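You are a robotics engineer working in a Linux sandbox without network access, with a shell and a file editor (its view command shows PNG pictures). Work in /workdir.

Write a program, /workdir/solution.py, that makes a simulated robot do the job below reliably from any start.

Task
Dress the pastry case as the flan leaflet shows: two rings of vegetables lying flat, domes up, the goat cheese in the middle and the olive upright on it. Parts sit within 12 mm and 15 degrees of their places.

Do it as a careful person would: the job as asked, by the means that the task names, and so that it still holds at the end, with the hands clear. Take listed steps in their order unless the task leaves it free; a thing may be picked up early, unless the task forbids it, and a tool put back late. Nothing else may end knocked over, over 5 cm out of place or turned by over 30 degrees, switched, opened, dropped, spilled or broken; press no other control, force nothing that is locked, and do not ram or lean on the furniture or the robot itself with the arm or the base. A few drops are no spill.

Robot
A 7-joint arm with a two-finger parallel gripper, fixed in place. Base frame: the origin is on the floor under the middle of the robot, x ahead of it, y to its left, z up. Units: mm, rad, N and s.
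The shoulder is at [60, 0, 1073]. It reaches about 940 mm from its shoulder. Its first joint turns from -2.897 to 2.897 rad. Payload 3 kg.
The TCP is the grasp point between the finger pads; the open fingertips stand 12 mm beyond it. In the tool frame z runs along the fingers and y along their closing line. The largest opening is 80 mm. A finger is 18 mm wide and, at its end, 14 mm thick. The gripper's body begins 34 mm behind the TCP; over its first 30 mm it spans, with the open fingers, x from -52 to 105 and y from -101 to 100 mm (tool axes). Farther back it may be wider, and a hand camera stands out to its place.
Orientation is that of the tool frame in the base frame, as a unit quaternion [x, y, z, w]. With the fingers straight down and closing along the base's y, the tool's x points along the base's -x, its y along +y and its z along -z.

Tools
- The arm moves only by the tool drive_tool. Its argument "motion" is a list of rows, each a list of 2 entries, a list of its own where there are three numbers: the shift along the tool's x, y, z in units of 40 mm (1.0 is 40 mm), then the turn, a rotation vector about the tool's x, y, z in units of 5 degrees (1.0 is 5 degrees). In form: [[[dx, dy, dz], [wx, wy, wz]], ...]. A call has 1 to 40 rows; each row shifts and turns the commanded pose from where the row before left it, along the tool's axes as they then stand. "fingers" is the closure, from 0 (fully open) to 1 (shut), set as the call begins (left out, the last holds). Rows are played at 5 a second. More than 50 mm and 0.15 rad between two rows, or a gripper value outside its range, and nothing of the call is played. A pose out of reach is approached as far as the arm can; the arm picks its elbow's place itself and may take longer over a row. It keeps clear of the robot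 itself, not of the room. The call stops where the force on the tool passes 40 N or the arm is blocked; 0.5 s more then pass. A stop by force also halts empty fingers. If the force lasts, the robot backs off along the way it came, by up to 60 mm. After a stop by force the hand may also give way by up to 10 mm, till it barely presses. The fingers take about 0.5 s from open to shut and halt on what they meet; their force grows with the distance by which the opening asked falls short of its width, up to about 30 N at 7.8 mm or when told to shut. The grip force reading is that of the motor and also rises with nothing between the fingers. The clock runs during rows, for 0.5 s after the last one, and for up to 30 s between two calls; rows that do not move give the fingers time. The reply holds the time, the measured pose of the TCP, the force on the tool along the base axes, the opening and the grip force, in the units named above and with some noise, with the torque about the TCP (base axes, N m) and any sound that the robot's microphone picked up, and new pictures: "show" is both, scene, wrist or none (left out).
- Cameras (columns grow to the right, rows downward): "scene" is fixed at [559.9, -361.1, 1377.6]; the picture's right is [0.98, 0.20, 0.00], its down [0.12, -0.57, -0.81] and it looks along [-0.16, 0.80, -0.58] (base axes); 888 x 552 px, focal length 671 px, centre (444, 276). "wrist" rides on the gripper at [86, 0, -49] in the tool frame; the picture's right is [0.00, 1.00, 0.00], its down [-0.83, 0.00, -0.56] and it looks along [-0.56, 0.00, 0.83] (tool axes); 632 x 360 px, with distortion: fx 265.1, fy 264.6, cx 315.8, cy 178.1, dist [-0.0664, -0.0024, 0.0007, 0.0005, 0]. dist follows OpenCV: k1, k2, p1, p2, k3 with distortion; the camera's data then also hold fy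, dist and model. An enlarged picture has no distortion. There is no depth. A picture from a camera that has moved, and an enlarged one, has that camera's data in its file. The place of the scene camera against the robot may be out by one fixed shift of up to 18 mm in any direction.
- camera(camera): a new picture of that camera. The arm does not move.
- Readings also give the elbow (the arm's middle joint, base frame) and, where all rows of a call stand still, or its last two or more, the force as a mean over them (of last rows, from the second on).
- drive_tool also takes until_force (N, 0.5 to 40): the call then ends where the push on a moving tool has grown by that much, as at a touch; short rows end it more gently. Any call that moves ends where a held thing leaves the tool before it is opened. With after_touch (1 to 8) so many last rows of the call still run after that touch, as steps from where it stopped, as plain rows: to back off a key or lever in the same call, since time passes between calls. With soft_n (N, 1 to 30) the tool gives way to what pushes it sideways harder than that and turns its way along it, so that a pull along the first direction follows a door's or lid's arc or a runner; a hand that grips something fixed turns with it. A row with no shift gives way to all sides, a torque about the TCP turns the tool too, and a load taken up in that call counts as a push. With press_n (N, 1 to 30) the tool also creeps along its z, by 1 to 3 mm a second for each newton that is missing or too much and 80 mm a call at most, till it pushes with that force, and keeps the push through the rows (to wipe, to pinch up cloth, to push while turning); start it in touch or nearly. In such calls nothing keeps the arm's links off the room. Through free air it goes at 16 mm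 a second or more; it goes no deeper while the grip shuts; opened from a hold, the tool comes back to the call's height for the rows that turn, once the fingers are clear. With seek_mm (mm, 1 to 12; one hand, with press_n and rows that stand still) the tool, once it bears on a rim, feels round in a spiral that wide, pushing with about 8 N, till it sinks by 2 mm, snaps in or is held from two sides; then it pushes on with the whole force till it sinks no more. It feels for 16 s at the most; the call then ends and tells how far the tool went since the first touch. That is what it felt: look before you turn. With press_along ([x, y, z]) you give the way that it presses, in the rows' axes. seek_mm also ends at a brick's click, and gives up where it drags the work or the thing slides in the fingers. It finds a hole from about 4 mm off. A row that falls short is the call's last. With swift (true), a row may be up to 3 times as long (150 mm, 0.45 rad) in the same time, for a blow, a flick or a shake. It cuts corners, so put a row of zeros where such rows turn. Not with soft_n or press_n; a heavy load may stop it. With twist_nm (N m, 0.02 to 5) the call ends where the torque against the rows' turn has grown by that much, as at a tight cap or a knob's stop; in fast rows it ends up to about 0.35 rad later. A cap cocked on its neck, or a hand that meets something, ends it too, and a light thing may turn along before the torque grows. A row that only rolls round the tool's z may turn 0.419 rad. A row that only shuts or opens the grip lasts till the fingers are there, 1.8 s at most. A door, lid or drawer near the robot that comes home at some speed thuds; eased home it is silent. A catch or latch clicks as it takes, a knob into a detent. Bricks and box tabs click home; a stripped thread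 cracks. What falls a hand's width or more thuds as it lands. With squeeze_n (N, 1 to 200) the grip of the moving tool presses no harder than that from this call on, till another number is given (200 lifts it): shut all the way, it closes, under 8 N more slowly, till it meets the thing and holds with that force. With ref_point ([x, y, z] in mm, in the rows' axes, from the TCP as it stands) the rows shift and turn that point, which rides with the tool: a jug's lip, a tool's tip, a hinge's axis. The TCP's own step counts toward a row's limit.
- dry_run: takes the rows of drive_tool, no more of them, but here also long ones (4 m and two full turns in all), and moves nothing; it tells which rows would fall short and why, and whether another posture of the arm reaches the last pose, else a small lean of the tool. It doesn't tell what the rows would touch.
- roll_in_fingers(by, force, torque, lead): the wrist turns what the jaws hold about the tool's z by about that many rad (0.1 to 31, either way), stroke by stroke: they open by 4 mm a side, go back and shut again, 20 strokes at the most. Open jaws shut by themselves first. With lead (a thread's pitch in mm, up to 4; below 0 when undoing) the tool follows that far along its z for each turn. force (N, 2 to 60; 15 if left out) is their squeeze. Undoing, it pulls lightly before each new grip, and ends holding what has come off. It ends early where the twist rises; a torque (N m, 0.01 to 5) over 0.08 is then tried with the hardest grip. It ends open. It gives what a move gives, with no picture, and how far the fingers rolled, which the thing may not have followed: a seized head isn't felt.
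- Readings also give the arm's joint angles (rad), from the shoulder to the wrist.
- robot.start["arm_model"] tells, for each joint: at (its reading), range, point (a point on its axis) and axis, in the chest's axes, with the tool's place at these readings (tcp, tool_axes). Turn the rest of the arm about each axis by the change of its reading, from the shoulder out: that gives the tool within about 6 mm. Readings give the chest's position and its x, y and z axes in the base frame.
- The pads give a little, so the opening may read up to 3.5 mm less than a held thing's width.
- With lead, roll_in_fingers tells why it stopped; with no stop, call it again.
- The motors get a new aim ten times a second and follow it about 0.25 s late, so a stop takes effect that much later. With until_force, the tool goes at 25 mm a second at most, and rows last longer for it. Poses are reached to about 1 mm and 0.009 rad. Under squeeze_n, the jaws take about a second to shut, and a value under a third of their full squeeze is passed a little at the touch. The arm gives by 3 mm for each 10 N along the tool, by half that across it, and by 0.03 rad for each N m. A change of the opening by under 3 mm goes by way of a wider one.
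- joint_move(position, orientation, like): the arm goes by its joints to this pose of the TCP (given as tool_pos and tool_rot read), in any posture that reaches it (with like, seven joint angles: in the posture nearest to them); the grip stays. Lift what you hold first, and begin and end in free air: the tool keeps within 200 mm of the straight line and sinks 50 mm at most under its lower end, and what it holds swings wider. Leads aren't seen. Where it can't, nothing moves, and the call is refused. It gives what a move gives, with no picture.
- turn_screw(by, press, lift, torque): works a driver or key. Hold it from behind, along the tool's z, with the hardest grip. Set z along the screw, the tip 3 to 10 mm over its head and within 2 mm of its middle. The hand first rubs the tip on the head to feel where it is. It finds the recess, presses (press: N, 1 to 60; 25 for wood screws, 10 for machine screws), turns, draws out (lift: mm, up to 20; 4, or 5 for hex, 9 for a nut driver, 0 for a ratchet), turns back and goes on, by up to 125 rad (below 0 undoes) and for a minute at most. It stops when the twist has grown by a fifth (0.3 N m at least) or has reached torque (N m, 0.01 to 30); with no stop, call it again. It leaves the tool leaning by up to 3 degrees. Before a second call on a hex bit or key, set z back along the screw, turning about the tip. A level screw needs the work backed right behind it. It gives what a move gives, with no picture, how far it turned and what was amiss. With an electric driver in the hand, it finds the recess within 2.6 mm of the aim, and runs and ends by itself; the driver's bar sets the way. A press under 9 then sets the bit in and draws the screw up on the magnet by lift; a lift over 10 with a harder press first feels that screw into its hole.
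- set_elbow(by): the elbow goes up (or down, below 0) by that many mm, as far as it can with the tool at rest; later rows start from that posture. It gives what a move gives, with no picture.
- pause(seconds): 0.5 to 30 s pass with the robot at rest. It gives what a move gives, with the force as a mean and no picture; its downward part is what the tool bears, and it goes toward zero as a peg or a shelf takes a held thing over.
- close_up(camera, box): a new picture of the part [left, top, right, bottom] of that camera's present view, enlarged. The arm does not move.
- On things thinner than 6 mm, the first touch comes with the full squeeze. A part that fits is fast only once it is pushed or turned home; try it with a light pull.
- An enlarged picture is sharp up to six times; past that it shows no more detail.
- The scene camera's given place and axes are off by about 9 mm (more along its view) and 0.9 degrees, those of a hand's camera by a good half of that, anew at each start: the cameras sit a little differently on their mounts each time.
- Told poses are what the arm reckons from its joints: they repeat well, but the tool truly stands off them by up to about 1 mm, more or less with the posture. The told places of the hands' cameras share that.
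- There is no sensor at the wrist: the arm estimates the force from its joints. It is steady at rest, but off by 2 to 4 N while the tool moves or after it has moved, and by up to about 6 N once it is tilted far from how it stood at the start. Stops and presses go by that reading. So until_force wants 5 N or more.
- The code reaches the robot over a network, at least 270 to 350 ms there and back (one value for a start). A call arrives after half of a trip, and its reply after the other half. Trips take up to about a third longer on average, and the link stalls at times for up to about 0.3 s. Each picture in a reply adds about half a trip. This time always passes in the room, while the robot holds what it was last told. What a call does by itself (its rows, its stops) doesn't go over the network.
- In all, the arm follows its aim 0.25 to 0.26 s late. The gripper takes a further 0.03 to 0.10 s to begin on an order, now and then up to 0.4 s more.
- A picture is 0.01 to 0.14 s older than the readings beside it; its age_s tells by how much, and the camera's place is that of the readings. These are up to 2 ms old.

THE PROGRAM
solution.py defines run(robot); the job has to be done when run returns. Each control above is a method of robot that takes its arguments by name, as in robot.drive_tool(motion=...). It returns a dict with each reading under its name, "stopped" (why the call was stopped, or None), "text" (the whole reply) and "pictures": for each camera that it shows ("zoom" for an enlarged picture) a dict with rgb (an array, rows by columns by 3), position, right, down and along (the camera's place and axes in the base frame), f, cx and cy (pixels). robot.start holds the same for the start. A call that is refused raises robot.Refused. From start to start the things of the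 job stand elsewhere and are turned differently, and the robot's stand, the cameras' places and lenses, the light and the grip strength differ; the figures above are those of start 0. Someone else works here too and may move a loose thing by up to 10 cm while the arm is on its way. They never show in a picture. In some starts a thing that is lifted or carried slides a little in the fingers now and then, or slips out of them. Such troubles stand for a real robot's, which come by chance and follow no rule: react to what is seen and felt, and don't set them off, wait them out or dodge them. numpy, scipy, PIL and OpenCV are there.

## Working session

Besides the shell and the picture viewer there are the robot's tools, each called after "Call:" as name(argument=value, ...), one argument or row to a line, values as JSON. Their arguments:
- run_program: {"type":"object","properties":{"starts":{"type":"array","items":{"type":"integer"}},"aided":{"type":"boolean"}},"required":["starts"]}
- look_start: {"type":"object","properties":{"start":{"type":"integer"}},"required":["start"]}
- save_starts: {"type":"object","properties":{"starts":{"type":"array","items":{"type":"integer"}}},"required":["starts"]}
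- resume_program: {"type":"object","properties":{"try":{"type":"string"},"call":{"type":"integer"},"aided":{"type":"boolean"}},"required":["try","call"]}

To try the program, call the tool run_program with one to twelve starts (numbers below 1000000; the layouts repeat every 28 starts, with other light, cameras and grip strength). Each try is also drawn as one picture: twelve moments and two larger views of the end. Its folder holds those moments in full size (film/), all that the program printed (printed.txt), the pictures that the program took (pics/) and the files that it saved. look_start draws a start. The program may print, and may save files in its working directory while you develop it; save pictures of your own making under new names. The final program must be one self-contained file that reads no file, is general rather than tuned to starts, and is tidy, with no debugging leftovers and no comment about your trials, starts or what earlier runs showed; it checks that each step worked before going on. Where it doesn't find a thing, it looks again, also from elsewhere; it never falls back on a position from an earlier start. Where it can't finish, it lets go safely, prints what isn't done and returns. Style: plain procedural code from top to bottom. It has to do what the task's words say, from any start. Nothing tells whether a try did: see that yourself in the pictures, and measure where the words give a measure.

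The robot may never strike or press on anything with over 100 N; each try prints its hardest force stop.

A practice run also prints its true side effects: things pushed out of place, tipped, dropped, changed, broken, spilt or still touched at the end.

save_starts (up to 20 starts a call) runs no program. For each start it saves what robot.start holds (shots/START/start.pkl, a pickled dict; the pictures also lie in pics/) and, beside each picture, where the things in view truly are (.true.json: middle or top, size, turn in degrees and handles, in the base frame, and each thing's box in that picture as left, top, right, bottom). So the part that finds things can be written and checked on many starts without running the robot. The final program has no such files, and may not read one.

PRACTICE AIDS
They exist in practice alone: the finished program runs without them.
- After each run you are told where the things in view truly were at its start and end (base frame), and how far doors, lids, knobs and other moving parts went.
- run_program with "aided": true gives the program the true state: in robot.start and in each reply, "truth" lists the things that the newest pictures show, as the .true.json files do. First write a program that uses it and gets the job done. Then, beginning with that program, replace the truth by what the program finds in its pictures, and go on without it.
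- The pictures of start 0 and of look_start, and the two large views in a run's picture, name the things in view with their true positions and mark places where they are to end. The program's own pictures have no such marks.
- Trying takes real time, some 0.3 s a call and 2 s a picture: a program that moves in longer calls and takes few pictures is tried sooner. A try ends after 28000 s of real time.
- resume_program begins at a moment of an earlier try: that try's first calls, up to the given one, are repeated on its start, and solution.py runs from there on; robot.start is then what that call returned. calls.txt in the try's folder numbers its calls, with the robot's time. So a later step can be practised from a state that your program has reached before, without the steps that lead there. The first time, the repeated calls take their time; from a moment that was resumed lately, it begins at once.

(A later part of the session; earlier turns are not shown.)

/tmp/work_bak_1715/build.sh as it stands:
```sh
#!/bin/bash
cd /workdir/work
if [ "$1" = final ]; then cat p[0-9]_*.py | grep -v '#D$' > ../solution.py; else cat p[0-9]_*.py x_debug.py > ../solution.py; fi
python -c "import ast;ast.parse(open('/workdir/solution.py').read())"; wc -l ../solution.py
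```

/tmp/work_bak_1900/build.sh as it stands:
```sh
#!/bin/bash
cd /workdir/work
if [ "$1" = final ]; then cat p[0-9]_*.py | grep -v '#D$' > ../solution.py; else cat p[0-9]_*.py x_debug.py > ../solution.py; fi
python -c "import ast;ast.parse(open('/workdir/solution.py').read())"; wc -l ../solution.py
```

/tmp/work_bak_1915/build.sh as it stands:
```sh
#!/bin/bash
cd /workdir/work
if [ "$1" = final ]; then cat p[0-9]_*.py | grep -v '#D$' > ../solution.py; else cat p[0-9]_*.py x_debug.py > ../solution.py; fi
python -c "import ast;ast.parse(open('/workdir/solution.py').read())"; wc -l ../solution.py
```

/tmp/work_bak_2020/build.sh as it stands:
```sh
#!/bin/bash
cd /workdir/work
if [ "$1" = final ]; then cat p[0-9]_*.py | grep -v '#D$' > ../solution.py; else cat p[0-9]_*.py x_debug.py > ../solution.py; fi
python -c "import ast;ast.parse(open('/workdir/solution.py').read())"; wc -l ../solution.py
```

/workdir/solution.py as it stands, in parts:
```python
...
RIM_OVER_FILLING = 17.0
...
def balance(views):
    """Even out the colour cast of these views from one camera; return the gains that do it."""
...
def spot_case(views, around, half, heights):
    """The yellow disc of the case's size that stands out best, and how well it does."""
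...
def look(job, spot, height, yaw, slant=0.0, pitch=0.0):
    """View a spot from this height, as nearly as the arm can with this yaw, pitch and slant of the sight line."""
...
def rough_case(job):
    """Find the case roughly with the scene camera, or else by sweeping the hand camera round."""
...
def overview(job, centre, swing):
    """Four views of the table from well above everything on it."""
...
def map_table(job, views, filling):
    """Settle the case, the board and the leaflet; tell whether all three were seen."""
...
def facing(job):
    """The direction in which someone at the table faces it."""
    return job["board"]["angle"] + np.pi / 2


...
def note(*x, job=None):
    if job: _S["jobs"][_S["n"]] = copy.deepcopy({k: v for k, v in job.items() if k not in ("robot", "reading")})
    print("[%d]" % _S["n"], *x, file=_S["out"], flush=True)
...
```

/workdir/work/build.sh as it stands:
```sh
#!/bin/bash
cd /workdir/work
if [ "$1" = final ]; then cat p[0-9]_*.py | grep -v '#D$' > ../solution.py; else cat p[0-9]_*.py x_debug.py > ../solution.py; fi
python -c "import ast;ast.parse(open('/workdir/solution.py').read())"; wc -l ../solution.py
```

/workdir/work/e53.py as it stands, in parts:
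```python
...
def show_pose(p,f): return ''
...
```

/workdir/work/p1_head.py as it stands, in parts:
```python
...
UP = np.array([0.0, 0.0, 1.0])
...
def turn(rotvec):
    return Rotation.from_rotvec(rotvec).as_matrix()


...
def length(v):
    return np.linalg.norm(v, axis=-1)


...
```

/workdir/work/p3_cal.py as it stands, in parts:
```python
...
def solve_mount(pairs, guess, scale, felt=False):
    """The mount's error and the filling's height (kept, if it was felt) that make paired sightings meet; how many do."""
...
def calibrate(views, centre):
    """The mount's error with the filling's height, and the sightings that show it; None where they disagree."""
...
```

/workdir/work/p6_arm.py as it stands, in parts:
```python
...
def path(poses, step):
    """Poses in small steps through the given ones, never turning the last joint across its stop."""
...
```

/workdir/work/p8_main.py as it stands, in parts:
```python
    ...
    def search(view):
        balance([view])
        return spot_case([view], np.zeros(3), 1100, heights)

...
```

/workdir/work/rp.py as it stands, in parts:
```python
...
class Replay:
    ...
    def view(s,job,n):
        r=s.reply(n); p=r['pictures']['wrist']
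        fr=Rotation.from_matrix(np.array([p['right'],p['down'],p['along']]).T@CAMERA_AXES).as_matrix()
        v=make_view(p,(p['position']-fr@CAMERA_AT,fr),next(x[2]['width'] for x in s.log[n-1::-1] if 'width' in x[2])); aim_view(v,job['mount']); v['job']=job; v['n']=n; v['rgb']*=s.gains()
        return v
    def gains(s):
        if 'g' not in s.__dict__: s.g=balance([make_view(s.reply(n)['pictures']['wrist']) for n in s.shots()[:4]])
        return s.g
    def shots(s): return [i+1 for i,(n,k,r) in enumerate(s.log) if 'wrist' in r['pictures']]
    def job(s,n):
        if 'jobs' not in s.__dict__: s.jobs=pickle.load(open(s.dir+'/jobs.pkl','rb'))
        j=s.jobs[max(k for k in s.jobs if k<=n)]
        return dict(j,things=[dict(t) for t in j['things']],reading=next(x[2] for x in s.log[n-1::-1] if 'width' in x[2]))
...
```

View /workdir/runs/020_start149/film.png

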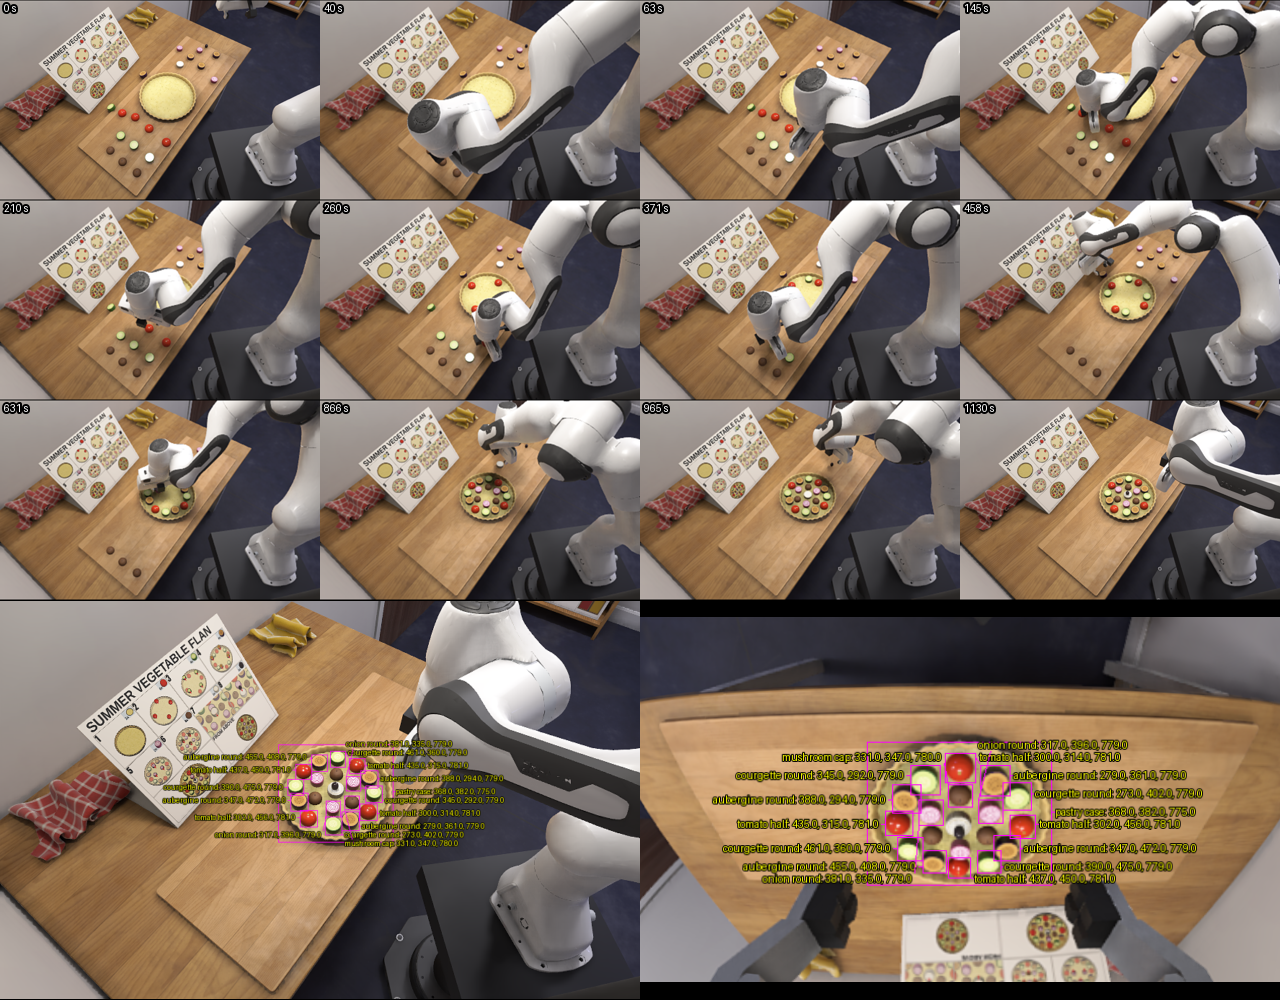

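```bash
cd /workdir/work && for r in $(cd ../runs; ls -d 016* 020*); do echo $r $(grep -E "\] (mount|felt)" ../runs/$r/out.txt | sed -E 's/\[[0-9]+\] //; s/clock.*//; s/([0-9]\.[0-9]{2})[0-9]+/\1/g'); done; for r in $(cd ../runs; ls -d 012* 015*); do echo $r $(grep -E "\] (mount|felt)" ../runs/$r/out.txt | sed -E 's/\[[0-9]+\] //; s/clock.*//'); done; python - <<'E'
from rp import *
R=Replay('020_start149')
for n in (41,42,43,44): print(R.log[n-1][2]['text'].replace('\n',' | ')[:420], R.log[n-1][1]['motion'][:1])
E
sed -n 40,46p ../runs/020_start149/calls.txt
```

```text
016_start112 mount [ 2.2 0.6 -5.6] [-8.9 3.8 -3.3] [771.2] felt [191.1 595. 762.2] -0.20 [-0.1, 0.0, -0.3] mount [ 2.8 0.7 -5.4] [-8.1 1. 2.2] [771.3]
016_start113 mount [-0. -6. -8.6] [0.5 7.7 3.8] [770.8] felt [451. 278.6 761.8] -0.16 [0.2, -0.2, 0.0] mount [ 0.3 -5.5 -9.1] [ 3. 7. -3.] [770.9]
016_start114 mount [ 1.7 5.4 -2.1] [ 6.2 9. -12.6] [770.3] felt [161. 568.3 761.3] 0.89 [-1.2, -0.2, -0.2] mount [ 2.2 6.1 -3.2] [ 7.5 6.6 -11.6] [770.8]
016_start115 mount [-4. -1.2 8.2] [ 8.2 4.2 14.9] [771.2] felt [597.7 117.8 762.2] 0.03 [-1.0, 0.2, 1.9] mount [-3.3 -0.7 7.9] [9.9 2.8 9.8] [771.2]
016_start116 mount [-2.3 -5.6 2.3] [-3.4 10.1 -3.3] [770.7] felt [286.4 553.6 761.7] 0.35 [0.9, -2.5, -0.5] mount [-1.4 -5.2 2. ] [-2.1 6.2 -1.9] [770.9]
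016_start117 mount [-2.8 2.3 1.9] [-2.3 7.7 3.1] [771.8] felt [ 55.7 606.7 762.8] -0.61 [0.7, -0.2, -0.6] mount [-2.4 2.2 2.3] [-2.7 6.2 2.3] [771.6]
016_start118 mount [-6. 0.1 2.2] [-5.9 -0.6 13.2] [771.9] felt [317.1 485.6 762.9] -0.66 [0.7, 0.2, 0.8] mount [-5.7 0.3 2.6] [-4.3 0.2 8.3] [771.6]
016_start119 mount [ 2.6 1. -6.1] [-1.4 2.3 -4.7] [771.2] felt [105.9 482.4 762.2] 0.60 [-0.1, -1.4, -1.2] mount [ 2.7 1.7 -6.8] [ 0.6 1.8 -3.6] [771.5]
016_start36 mount [-6.6 3.9 5.1] [-6.9 -3.2 -6.8] [771.5] felt [479. 437.8 762.5] 0.09 [0.6, -0.5, 0.5] mount [-5.9 4.2 4.4] [ -7.2 -4.6 -12.2] [771.6]
016_start39 mount [-1.9 0.3 -3.4] [0.5 7.1 0.1] [770.6] felt [572.1 189.5 761.6] 0.35 [-0.4, 0.4, -0.5] mount [-0.8 0.6 -3.6] [0.9 1.5 5.9] [770.9]
016_start68 mount [ 0.2 -4.1 3.5] [-3.9 11.1 4.2] [771.1] felt [172.7 512.1 762.1] 0.20 [0.4, -0.8, 0.6] mount [ 1. -3.8 3.1] [-3.7 7.4 6.1] [771.4]
016_start94 mount [1.8 1.1 2.4] [ 0.9 5.1 20.3] [768.6] mount [1.8 1.7 0.2] [2. 8.6 4.3] [769.1]
020_start141 mount [-1.5 -3.9 -1.6] [-1.7 -0.1 -1.8] [772.6] felt [451.3 280.8 763.6] -0.82 [-1.9, -1.0, 0.3] mount [-0.9 -3.7 -1.1] [ 0.2 -3.3 1.9] [772.2]
020_start142 mount [2.4 0.2 5.6] [-4.1 1.6 14.7] [770.8] felt [160.6 570.9 761.8] -0.35 [2.1, 0.5, -0.6] mount [2.8 0.5 5.4] [-2.6 1.4 9.5] [770.8]
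020_start143 mount [ 0.9 2.9 16.1] [-8.7 -9.9 11.2] [770.4] felt [597.3 115.1 761.4] 0.76 [-1.3, 0.7, 0.0] mount [ 0.9 3.3 15.3] [-7.9 -6.2 1.1] [770.8]
020_start145 mount [-0.9 -0.2 3.7] [-6.7 4.1 5.4] [771.4] felt [ 55.1 604.3 762.4] 0.71 [0.2, -0.6, 1.9] mount [-0.5 0.4 2.4] [-5.4 3.1 2.9] [771.7]
020_start146 mount [-0.9 3.8 7.2] [-3.2 2.3 -3.7] [770.4] felt [318.4 484.9 761.4] 0.72 [-0.4, -0.4, -2.2] mount [-0.5 4.4 6.3] [ -1.8 2.5 -11.3] [770.7]
020_start147 mount [ 0.1 -3.9 5.4] [-0.3 4.5 -1.1] [771.6] felt [104.5 484.9 762.6] -0.09 [1.1, -0.5, -0.2] mount [ 0.9 -3.6 5.3] [ 0.9 1.8 -2.6] [771.6]
020_start148 mount [ 2.1 -0.3 9.1] [ 1.1 5.6 -5.4] [771.5] felt [480. 438.5 762.5] -0.01 [0.0, -0.5, 0.2] mount [2.7 0.1 8.8] [ 1.4 1.6 -3.7] [771.7]
020_start149 mount [-0.3 2.9 -0.3] [6.4 1.7 0.5] [771.7] felt [147.3 499. 762.7] -0.38 [-0.7, -0.3, 0.7] mount [-0.1 3. -0.3] [ 6.6 1.9 -2.3] [771.7]
020_start150 mount [-5.9 2. 5.9] [-6. 11.9 -5.7] [770.2] felt [615.7 344. 761.2] 0.91 [0.2, 0.0, 2.3] mount [-5.1 2.8 4.6] [-4.4 6.9 -1.2] [770.7]
020_start151 mount [-5. 1.6 6.2] [-2.5 6.4 -5.8] [770.3] felt [571.8 190.1 761.3] 0.48 [0.6, 0.3, -0.1] mount [-4. 2. 5.3] [-2.1 0.8 -0.7] [770.8]
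020_start152 mount [-1.5 5.5 -6.4] [-5.7 5.1 -0.3] [770.6] felt [173.6 514.6 761.6] 0.34 [1.5, 0.5, -0.6] mount [-0.5 5.9 -7.2] [-5.7 0.9 -2.5] [770.9]
020_start153 mount [-1.2 -2.3 9. ] [-1.7 8.8 -4.7] [770.8] felt [214.8 625.1 761.8] 0.53 [2.4, -0.7, 2.4] mount [-0.3 -1.8 8.1] [-0.6 3.8 0.9] [770.9]
012_start0 mount [-1.4 0.8 11.5] [-10.4 7.2 6. ] [772.4] mount [-0.4 1.8 10.3] [-6.8 3. 3. ] [772.3]
012_start1 mount [-4. -0. -3.6] [ 4.9 7.2 -1.5] [771.6] mount [-3.2 0.8 -4.7] [ 7. 4.1 -0.9] [772.]
012_start2 mount [ 2.7 -2.3 0.4] [ 6.8 -7. -6.2] [771.] mount [ 2.9 -2. -0.5] [ 7.1 -6.2 -11.7] [771.2]
012_start3 mount [-4.1 1.2 0.6] [-1.2 -1.1 3.6] [771.4] mount [-4. 1.5 0. ] [-0.7 0.7 -4.5] [771.5]
012_start4 mount [-2.4 -1. -5.4] [-16.9 -0. 0.6] [770.9] mount [-1.7 -0.6 -5.8] [-15.3 -2.8 0.3] [770.8]
012_start5 mount [-5.6 -0.3 14.5] [-2.8 6.3 0.7] [771.4] mount [-5.2 0.2 14. ] [-1.2 5.3 -1.9] [771.3]
012_start7 mount [3.6 0.1 1.6] [-1.5 6.9 3.3] [770.7] mount [4.2 0.2 0.7] [-2.8 5.9 -3.2] [771.1]
012_start9 mount [ 4.3 -2. -3.7] [ 0.8 2.4 -14.8] [770.9] mount [ 5.4 -1.7 -4.2] [ 0.9 -2.9 -10. ] [771.3]
015_start36 mount [-6.6 3.8 5.2] [-7.1 -2.9 -8.3] [771.2] mount [-5.9 4. 4.5] [ -7.5 -4.7 -12.3] [771.5]
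015_start37 mount [ -4.2 3.1 -12.5] [ -1.5 1.1 -11.4] [771.] mount [ -3.3 3.1 -13.4] [-2.3 -3.5 -8. ] [771.3]
015_start39 mount [-2. 0.2 -3.3] [ 0.4 8. -1. ] [770.6] mount [-0.9 0.6 -3.4] [1.1 1.6 6. ] [770.8]
015_start40 mount [ 1.2 -2. 2.1] [-4.6 -4.9 22.1] [771.4] mount [ 0.8 -2. 1.2] [-5.4 0. 7.2] [771.7]
015_start41 mount [-2.5 2.5 6.2] [-7.4 10.7 -1.6] [770.8] mount [-2.1 3.3 5. ] [-5.3 8.1 -0.7] [771.]
015_start63 mount [ 2.1 -2.5 2.4] [-4.9 1.3 6.9] [771.1] mount [ 2.5 -2.3 2.1] [-4.4 -0.9 8.4] [771.2]
015_start68 mount [ 0.2 -4.4 4.1] [-4.2 11.2 3.3] [770.7] mount [ 1. -3.9 3.4] [-3.5 7.3 6.1] [771.2]
015_start84 mount [ 2.7 -3.1 0.1] [-4.7 3.2 -3.9] [771.7] mount [ 3. -2.6 -0.3] [-2.5 2.5 -5.2] [772.]
015_start88 mount [10.2 7.1 2.7] [-2.3 1.3 2.7] [770.5] mount [11. 7.6 1.8] [-2. -2.1 2.9] [771.]
015_start90 mount [-0.2 3.7 -2.8] [12.1 7.3 -5.8] [771.5] mount [ 0.7 3.5 -2.9] [10.4 2.1 0.2] [771.6]
015_start91 mount [ 2.5 3.8 -10.1] [-1.4 8.8 -8.8] [771.4] mount [ 3.1 4.5 -11.1] [ 0. 6. -6.9] [771.6]
015_start94 mount [1.7 0.7 3.4] [ 0.8 6. 17.8] [768.] mount [1.5 0.9 1.6] [0.6 9.9 4.5] [768.3]
clock: 101.6 | tool_pos: [147.0, 498.6, 803.9] | tool_rot: [-0.599, 0.801, 0.0, 0.0] | force: [-1.0, 1.4, -0.5] | ft_torque: [-0.05, -0.07, -0.03] | width: 9.9 | grip_force: 0.1 | joint angles: [0.841, 0.45, 0.496, 2.34, -0.501, 0.447, 0.469] | elbow: [166.0, 177.1, 1326.0] | joints allow a turn about the tool's z of: [2.618, -4.538] | chest position: [0.1, 0.0, 1072.9] | chest axes: [[1.0, 0.0, 0.0], [0.0, 1.0, 0.0] [[[0.11507041441834567, 0.009085715199142008, 0.5810544320900328], [0.011491120744788832, 0.022896493138788953, 0.0022271030327063964]]]
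clock: 104.2 | tool_pos: [147.4, 500.0, 780.9] | tool_rot: [-0.599, 0.801, 0.0, 0.0] | force: [-0.5, 0.3, 0.7] | ft_torque: [0.0, -0.01, -0.1] | width: 9.9 | grip_force: 0.1 | joint angles: [0.885, 0.511, 0.442, 2.318, -0.555, 0.41, 0.508] | elbow: [172.1, 192.1, 1312.2] | joints allow a turn about the tool's z of: [2.618, -4.538] | chest position: [0.1, 0.0, 1072.9] | chest axes: [[1.0, 0.0, 0.0], [0.0, 1.0, 0.0], [ [[[-0.0013717071072431406, -0.0004544448150393136, 0.0725600674329854], [3.409269670416477e-20, -1.4033418594308936e-15, 0.0005567759900704224]]]
clock: 109.1 | tool_pos: [147.2, 500.0, 774.3] | tool_rot: [-0.599, 0.801, 0.0, 0.0] | force: [-0.7, -0.3, 0.7] | ft_torque: [0.07, -0.14, 0.0] | width: 9.9 | grip_force: 0.1 | joint angles: [0.897, 0.527, 0.428, 2.313, -0.569, 0.398, 0.518] | elbow: [173.0, 195.8, 1308.0] | joints allow a turn about the tool's z of: [2.618, -4.538] | chest position: [0.1, 0.0, 1072.9] | chest axes: [[1.0, 0.0, 0.0], [0.0, 1.0, 0.0], [[[0.0007478129595431956, -0.00011580756344278671, 0.009720015866585639], [8.021810989224282e-21, -1.4033418596916906e-15, 0.0001310061153114304]]]
clock: 110.3 | tool_pos: [147.2, 500.1, 774.3] | tool_rot: [-0.599, 0.801, 0.0, 0.0] | force: [-0.8, -0.2, 0.5] | mean force: [-0.85, -0.27, 0.5] | ft_torque: [0.06, -0.12, -0.02] | width: 9.9 | grip_force: 0.0 | joint angles: [0.897, 0.527, 0.428, 2.313, -0.569, 0.398, 0.518] | elbow: [173.0, 195.8, 1308.0] | joints allow a turn about the tool's z of: [2.618, -4.538] | chest position: [0.1, 0.0, 1072.9] | chest axes [[[0, 0, 0], [0, 0, 0]]]
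40 99.8 s drive_tool
41 101.6 s drive_tool
42 104.2 s drive_tool
43 109.1 s drive_tool
44 110.3 s drive_tool
45 112.3 s drive_tool
46 113.9 s drive_tool
```

```bash
cd /workdir/work && cat > e66.py <<'E'
from rp import *
import sys
runs=sorted(os.path.basename(d) for p in sys.argv[2:] for d in glob.glob('/workdir/runs/'+p))[int(sys.argv[1])::2]
for run in runs:
    R=Replay(run); job=R.job(100 if run!='016_start112' else 120); S=R.shots(); R.g=job['gains'] if 'gains' in job else R.gains()
    j=dict(job,mount=np.zeros(6)); close=[R.view(j,n) for n in S[4:9]]
    c=job['case']['centre']-17*UP
    res=calibrate(close,c+np.array([3,-3,6.]))
    if res is None: print(run,None); continue
    g,pairs=res; m=solve_mount(pairs,g,1.0)[1]
    print(run,'%.1f'%g[6],len(pairs),m,g[:3].round(1),'logged',job['mount'][:3].round(1),'%.1f'%c[2],flush=True)
E
(OMP_NUM_THREADS=1 python e66.py 0 '015*' '016*' '020*' > /tmp/e0.txt 2>&1 & OMP_NUM_THREADS=1 python e66.py 1 '015*' '016*' '020*' > /tmp/e1.txt 2>&1; wait; cat /tmp/e0.txt /tmp/e1.txt | sort | cut -c1-200)
```

```text
015_start36 771.3 86 86 [-6.5  3.8  5.1] logged [-5.9  4.   4.5] 771.5
015_start37 770.7 83 83 [ -4.3   2.8 -11.9] logged [ -3.3   3.1 -13.4] 771.3
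015_start39 770.6 77 77 [-2.   0.3 -3.3] logged [-0.9  0.6 -3.4] 770.8
015_start40 771.2 76 76 [ 1.2 -2.2  2.5] logged [ 0.8 -2.   1.2] 771.7
015_start41 770.8 81 81 [-2.5  2.6  6. ] logged [-2.1  3.3  5. ] 771.0
015_start63 771.1 82 82 [ 2.1 -2.5  2.4] logged [ 2.5 -2.3  2.1] 771.2
015_start68 770.9 81 81 [ 0.2 -4.3  3.9] logged [ 1.  -3.9  3.4] 771.2
015_start84 771.7 77 77 [ 2.7 -3.2  0.3] logged [ 3.  -2.6 -0.3] 772.0
015_start88 770.5 75 75 [10.2  7.2  2.4] logged [11.   7.6  1.8] 771.0
015_start90 771.4 75 75 [-0.2  3.6 -2.6] logged [ 0.7  3.5 -2.9] 771.6
015_start91 771.4 81 81 [  2.5   3.8 -10. ] logged [  3.1   4.5 -11.1] 771.6
015_start94 768.1 80 80 [1.9 0.7 3.2] logged [1.5 0.9 1.6] 768.3
016_start112 771.0 62 62 [ 2.5  0.4 -4.7] logged [ 2.8  0.7 -5.4] 771.3
016_start113 770.8 81 81 [-0.1 -6.  -8.7] logged [ 0.3 -5.5 -9.1] 770.9
016_start114 770.5 76 76 [ 1.6  5.6 -2.6] logged [ 2.2  6.1 -3.2] 770.8
016_start115 771.1 77 77 [-3.9 -1.2  8.3] logged [-3.3 -0.7  7.9] 771.2
016_start116 770.7 81 81 [-2.3 -5.6  2.4] logged [-1.4 -5.2  2. ] 770.9
016_start117 771.9 82 82 [-2.8  2.3  1.8] logged [-2.4  2.2  2.3] 771.6
016_start118 772.0 75 75 [-5.9  0.1  2. ] logged [-5.7  0.3  2.6] 771.6
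016_start119 771.4 75 75 [ 2.5  1.2 -6.5] logged [ 2.7  1.7 -6.8] 771.5
016_start36 771.4 86 86 [-6.6  3.9  5.3] logged [-5.9  4.2  4.4] 771.6
016_start39 770.8 74 74 [-1.8  0.4 -3.7] logged [-0.8  0.6 -3.6] 770.9
016_start68 771.0 80 80 [ 0.2 -4.1  3.6] logged [ 1.  -3.8  3.1] 771.4
016_start94 768.5 81 81 [1.9 1.  2.6] logged [1.8 1.7 0.2] 769.1
020_start141 772.6 76 76 [-1.4 -3.8 -1.6] logged [-0.9 -3.7 -1.1] 772.2
020_start142 770.9 78 78 [2.4 0.3 5.4] logged [2.8 0.5 5.4] 770.8
020_start143 770.3 77 77 [ 0.9  2.9 16.4] logged [ 0.9  3.3 15.3] 770.8
020_start145 771.5 78 78 [-0.8 -0.1  3.4] logged [-0.5  0.4  2.4] 771.7
020_start146 770.5 74 74 [-0.8  4.   7.1] logged [-0.5  4.4  6.3] 770.7
020_start147 771.6 81 81 [ 0.1 -3.9  5.4] logged [ 0.9 -3.6  5.3] 771.6
020_start148 771.5 78 78 [ 2.1 -0.3  9. ] logged [2.7 0.1 8.8] 771.7
020_start149 771.7 80 80 [-0.3  3.  -0.4] logged [-0.1  3.  -0.3] 771.7
020_start150 770.2 81 81 [-5.9  2.   6. ] logged [-5.1  2.8  4.6] 770.7
020_start151 770.3 73 73 [-5.   1.5  6.3] logged [-4.   2.   5.3] 770.8
020_start152 770.5 82 82 [-1.5  5.4 -6.1] logged [-0.5  5.9 -7.2] 770.9
020_start153 770.8 78 78 [-1.2 -2.3  8.9] logged [-0.3 -1.8  8.1] 770.9
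```

```bash
cd /workdir/work && python - <<'E'
from rp import *
import re
for d in sorted(glob.glob('/workdir/runs/016*')+glob.glob('/workdir/runs/020*')):
    R=Replay(os.path.basename(d))
    for i,(n,k,r) in enumerate(R.log[:120]):
        if r.get('stopped') and len(k['motion'])>25:
            row=int(re.search(r'row (\d+)',r['stopped']).group(1)); p=R.log[i-1][2]; dz=sum(m[0][2] for m in k['motion'][:row])*40
            print(d[-12:],row,'pen %.1f'%(r['tool_pos'][2]-(p['tool_pos'][2]-dz)),'z %.1f'%r['tool_pos'][2],'dt %.1f'%(r['clock']-p['clock']),'r %.0f'%length(np.array(r['tool_pos'][:2])-[60,0]),r['force'],r['stopped'][18:60],'lateral',np.round(np.array(r['tool_pos'][:2])-p['tool_pos'][:2],1))
E
```

```text
016_start112 25 pen 3.2 z 774.0 dt 5.9 r 609 [-0.1, 0.0, -0.3]  the force on the tool changed by as much  lateral [-0.1 -0.4]
016_start113 22 pen 1.7 z 773.6 dt 5.3 r 480 [0.2, -0.2, 0.0]  the force on the tool changed by as much  lateral [0.1 0.1]
016_start114 21 pen 2.8 z 774.2 dt 5.0 r 577 [-1.2, -0.2, -0.2]  the force on the tool changed by as much  lateral [0.2 0.2]
016_start115 20 pen 2.3 z 774.2 dt 4.9 r 551 [-1.0, 0.2, 1.9]  the force on the tool changed by as much  lateral [-0.1  0.2]
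016_start116 23 pen 3.8 z 774.1 dt 5.3 r 599 [0.9, -2.5, -0.5]  the force on the tool changed by as much  lateral [0.2 0.3]
016_start117 25 pen 3.2 z 774.2 dt 5.8 r 607 [0.7, -0.2, -0.6]  the force on the tool changed by as much  lateral [ 0.1 -0.6]
016_start118 23 pen 2.4 z 774.2 dt 5.5 r 549 [0.7, 0.2, 0.8]  the force on the tool changed by as much  lateral [-0.4  0. ]
016_start119 22 pen 2.6 z 774.8 dt 5.3 r 485 [-0.1, -1.4, -1.2]  the force on the tool changed by as much  lateral [-0.3 -0.3]
/016_start36 20 pen 2.4 z 774.6 dt 4.9 r 606 [0.6, -0.5, 0.5]  the force on the tool changed by as much  lateral [ 0.4 -0.1]
/016_start39 23 pen 3.4 z 774.0 dt 5.4 r 546 [-0.4, 0.4, -0.5]  the force on the tool changed by as much  lateral [ 0.1 -0.3]
/016_start68 19 pen 2.0 z 774.3 dt 4.7 r 523 [0.4, -0.8, 0.6]  the force on the tool changed by as much  lateral [ 0.2 -0.2]
020_start141 24 pen 1.9 z 774.8 dt 5.7 r 482 [-1.9, -1.0, 0.3]  the force on the tool changed by as much  lateral [-0.4  0.1]
020_start142 24 pen 2.7 z 773.4 dt 5.6 r 580 [2.1, 0.5, -0.6]  the force on the tool changed by as much  lateral [0.2 0.2]
020_start143 21 pen 3.1 z 774.2 dt 5.0 r 550 [-1.3, 0.7, 0.0]  the force on the tool changed by as much  lateral [-0.2 -0.4]
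020_start145 19 pen 1.8 z 775.1 dt 4.6 r 604 [0.2, -0.6, 1.9]  the force on the tool changed by as much  lateral [ 0.1 -0.1]
020_start146 23 pen 4.1 z 774.1 dt 5.5 r 549 [-0.4, -0.4, -2.2]  the force on the tool changed by as much  lateral [ 0.2 -0.4]
020_start147 21 pen 2.9 z 774.5 dt 5.0 r 487 [1.1, -0.5, -0.2]  the force on the tool changed by as much  lateral [-0.2  0.5]
020_start148 23 pen 2.7 z 774.5 dt 5.6 r 607 [0.0, -0.5, 0.2]  the force on the tool changed by as much  lateral [ 0.2 -0.3]
020_start149 21 pen 1.6 z 774.3 dt 4.9 r 508 [-0.7, -0.3, 0.7]  the force on the tool passed its limit at lateral [-0.2  0. ]
020_start150 23 pen 3.6 z 774.1 dt 5.6 r 654 [0.2, 0.0, 2.3]  the force on the tool changed by as much  lateral [ 0.1 -0.5]
020_start151 21 pen 3.1 z 773.8 dt 5.2 r 546 [0.6, 0.3, -0.1]  the force on the tool changed by as much  lateral [ 0.  -0.3]
020_start152 22 pen 3.0 z 773.9 dt 5.3 r 528 [1.5, 0.5, -0.6]  the force on the tool changed by as much  lateral [0.2 0.2]
020_start153 15 pen -0.0 z 774.3 dt 3.9 r 644 [2.4, -0.7, 2.4]  the force on the tool changed by as much  lateral [0.1 0.1]
```

```bash
cd /workdir/work && cat > e67.py <<'E'
from rp import *
for run in ('016_start94','020_start150','020_start141','016_start36','016_start39'):
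    R=Replay(run); job=R.job(100); S=R.shots(); R.g=job['gains']
    j=dict(job,mount=np.zeros(6)); close=[R.view(j,n) for n in S[4:9]]
    c=job['case']['centre']-17*UP
    g,pairs=calibrate(close,c+np.array([3,-3,6.]))
    first, second, heights = map(np.array, zip(*pairs))
    def landing(x, seen):
        start = seen[:, 0] + x[:3] @ seen[:, 1:4]
        way = np.einsum("ni,nij->nj", seen[:, 4] @ turn(x[3:6]).T, seen[:, 1:4])
        return (start + way * ((x[6] + heights - start[:, 2]) / way[:, 2])[:, None])[:, :2]
    r=landing(g,first)-landing(g,second)
    print(run,g.round(3),'rms %.2f'%r.std(),close[0]['focal'],close[0]['middle'],close[0]['dist'])
    print('   ',[ (show_pose(*v['tool'])[:18],int(v['place'][2]-771)) for v in close])
    for k in range(5):
        sub=[p for p in pairs if not any(np.allclose(q[0],close[k]['told'][0]) for q in p[:2])]
        print('    without',k,solve_mount(sub,g,1.0)[0][[0,1,2,6]].round(1),end='')
    print()
E
python e67.py
```

```text
016_start94 [  1.93   0.99   2.56   0.     0.     0.02 768.45] rms 0.34 [265.1 264.6] [315.8 178.1] [-0.07 -0.    0.    0.    0.  ]
    [('yaw 45 lean 17 str', 296), ('yaw -20 lean 0 str', 137), ('yaw 16 lean 26 str', 165), ('yaw 68 lean 12 str', 228), ('yaw 137 lean 0 str', 136)]
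    without 0 [  2.    0.9   1.8 769.2]    without 1 [  2.1   1.3   2.6 767.7]    without 2 [  1.5   0.2   2.6 767.7]    without 3 [  2.1   2.2   0.2 770. ]    without 4 [  1.9   2.8   1.8 768.9]
020_start150 [ -5.92   1.98   6.    -0.01   0.01  -0.01 770.16] rms 0.20 [265.1 264.6] [315.8 178.1] [-0.07 -0.    0.    0.    0.  ]
    [('yaw 45 lean 17 str', 297), ('yaw -20 lean 0 str', 140), ('yaw 16 lean 26 str', 166), ('yaw 68 lean 11 str', 230), ('yaw 137 lean 0 str', 138)]
    without 0 [ -5.9   1.9   5.5 770.7]    without 1 [ -6.    2.2   6.  769.7]    without 2 [ -5.8   1.5   6.1 769.7]    without 3 [ -5.8   2.8   4.6 771.1]    without 4 [ -6.2   2.5   6.1 770.2]
020_start141 [ -1.41  -3.8   -1.64  -0.    -0.    -0.   772.63] rms 0.22 [265.1 264.6] [315.8 178.1] [-0.07 -0.    0.    0.    0.  ]
    [('yaw 45 lean 17 str', 299), ('yaw -20 lean 0 str', 138), ('yaw 16 lean 26 str', 170), ('yaw 68 lean 12 str', 227), ('yaw 137 lean 0 str', 137)]
    without 0 [ -1.6  -3.7  -1.3 772.2]    without 1 [ -1.3  -4.   -2.  773. ]    without 2 [ -1.7  -3.4  -1.7 773. ]    without 3 [ -1.   -4.5  -0.2 771.8]    without 4 [ -0.9  -3.9  -1.3 772.6]
016_start36 [ -6.64   3.86   5.25  -0.01  -0.    -0.01 771.37] rms 0.14 [265.1 264.6] [315.8 178.1] [-0.07 -0.    0.    0.    0.  ]
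    [('yaw 45 lean 18 str', 298), ('yaw -5 lean 0 stra', 140), ('yaw 16 lean 26 str', 168), ('yaw 68 lean 11 str', 232), ('yaw 137 lean 0 str', 140)]
    without 0 [ -6.6   3.9   4.6 771.7]    without 1 [ -6.7   3.9   5.3 771.3]    without 2 [ -6.6   3.8   5.1 771.3]    without 3 [ -6.7   4.    5.  771.5]    without 4 [ -6.6   4.    5.5 771.3]
016_start39 [ -1.85   0.42  -3.69   0.     0.01  -0.   770.76] rms 0.14 [265.1 264.6] [315.8 178.1] [-0.07 -0.    0.    0.    0.  ]
    [('yaw 46 lean 17 str', 298), ('yaw -34 lean 0 str', 139), ('yaw 17 lean 25 str', 168), ('yaw 69 lean 12 str', 227), ('yaw 137 lean 0 str', 137)]
    without 0 [ -1.9   0.4  -3.9 771. ]    without 1 [ -1.8   0.4  -3.7 770.7]    without 2 [ -2.    0.3  -3.7 770.6]    without 3 [ -1.6   0.6  -4.  771. ]    without 4 [ -1.5   0.6  -3.6 770.8]
```

```bash
cd /workdir/work && cat > x_cal.py <<'E'

def _cal(robot):
    job = {"robot": robot, "reading": robot.start, "mount": np.zeros(6), "gains": np.ones(3), "things": [], "failed": []}
    centre = rough_case(job); high = overview(job, centre, 0.0); job["gains"] = job["gains"] * balance(high)
    centre = spot_case(high, centre, 250, centre[2] + np.arange(-90, 60, 8))[1]
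    map_table(job, high, centre - 20 * UP)
    filling = job["case"]["centre"] - RIM_OVER_FILLING * UP
    note("=== cal", filling, job=job)
    for height, yaw, slant, pitch in ((300, 0.0, 0.0, 0.3), (140, -1.4, 0.5, 0.0), (170, -0.5, -0.2, 0.45), (230, 0.4, 0.65, -0.2), (140, 1.6, 0.5, 0.0),
            (200, 1.6, -0.2, 0.75), (200, 0.1, -0.2, 0.75), (200, -1.4, -0.2, 0.75), (150, -1.0, 0.75, -0.45), (150, 0.2, 0.75, -0.45), (150, 1.4, 0.75, -0.45), (200, 3.0, -0.1, 0.6)):
        v = look(job, filling, height, facing(job) + yaw, slant, pitch)
        note("view", show_pose(*v["tool"]), v["tool"][0])
_run = _cal
E
./build.sh && cat x_cal.py >> ../solution.py
```

```text
1580 ../solution.py
```

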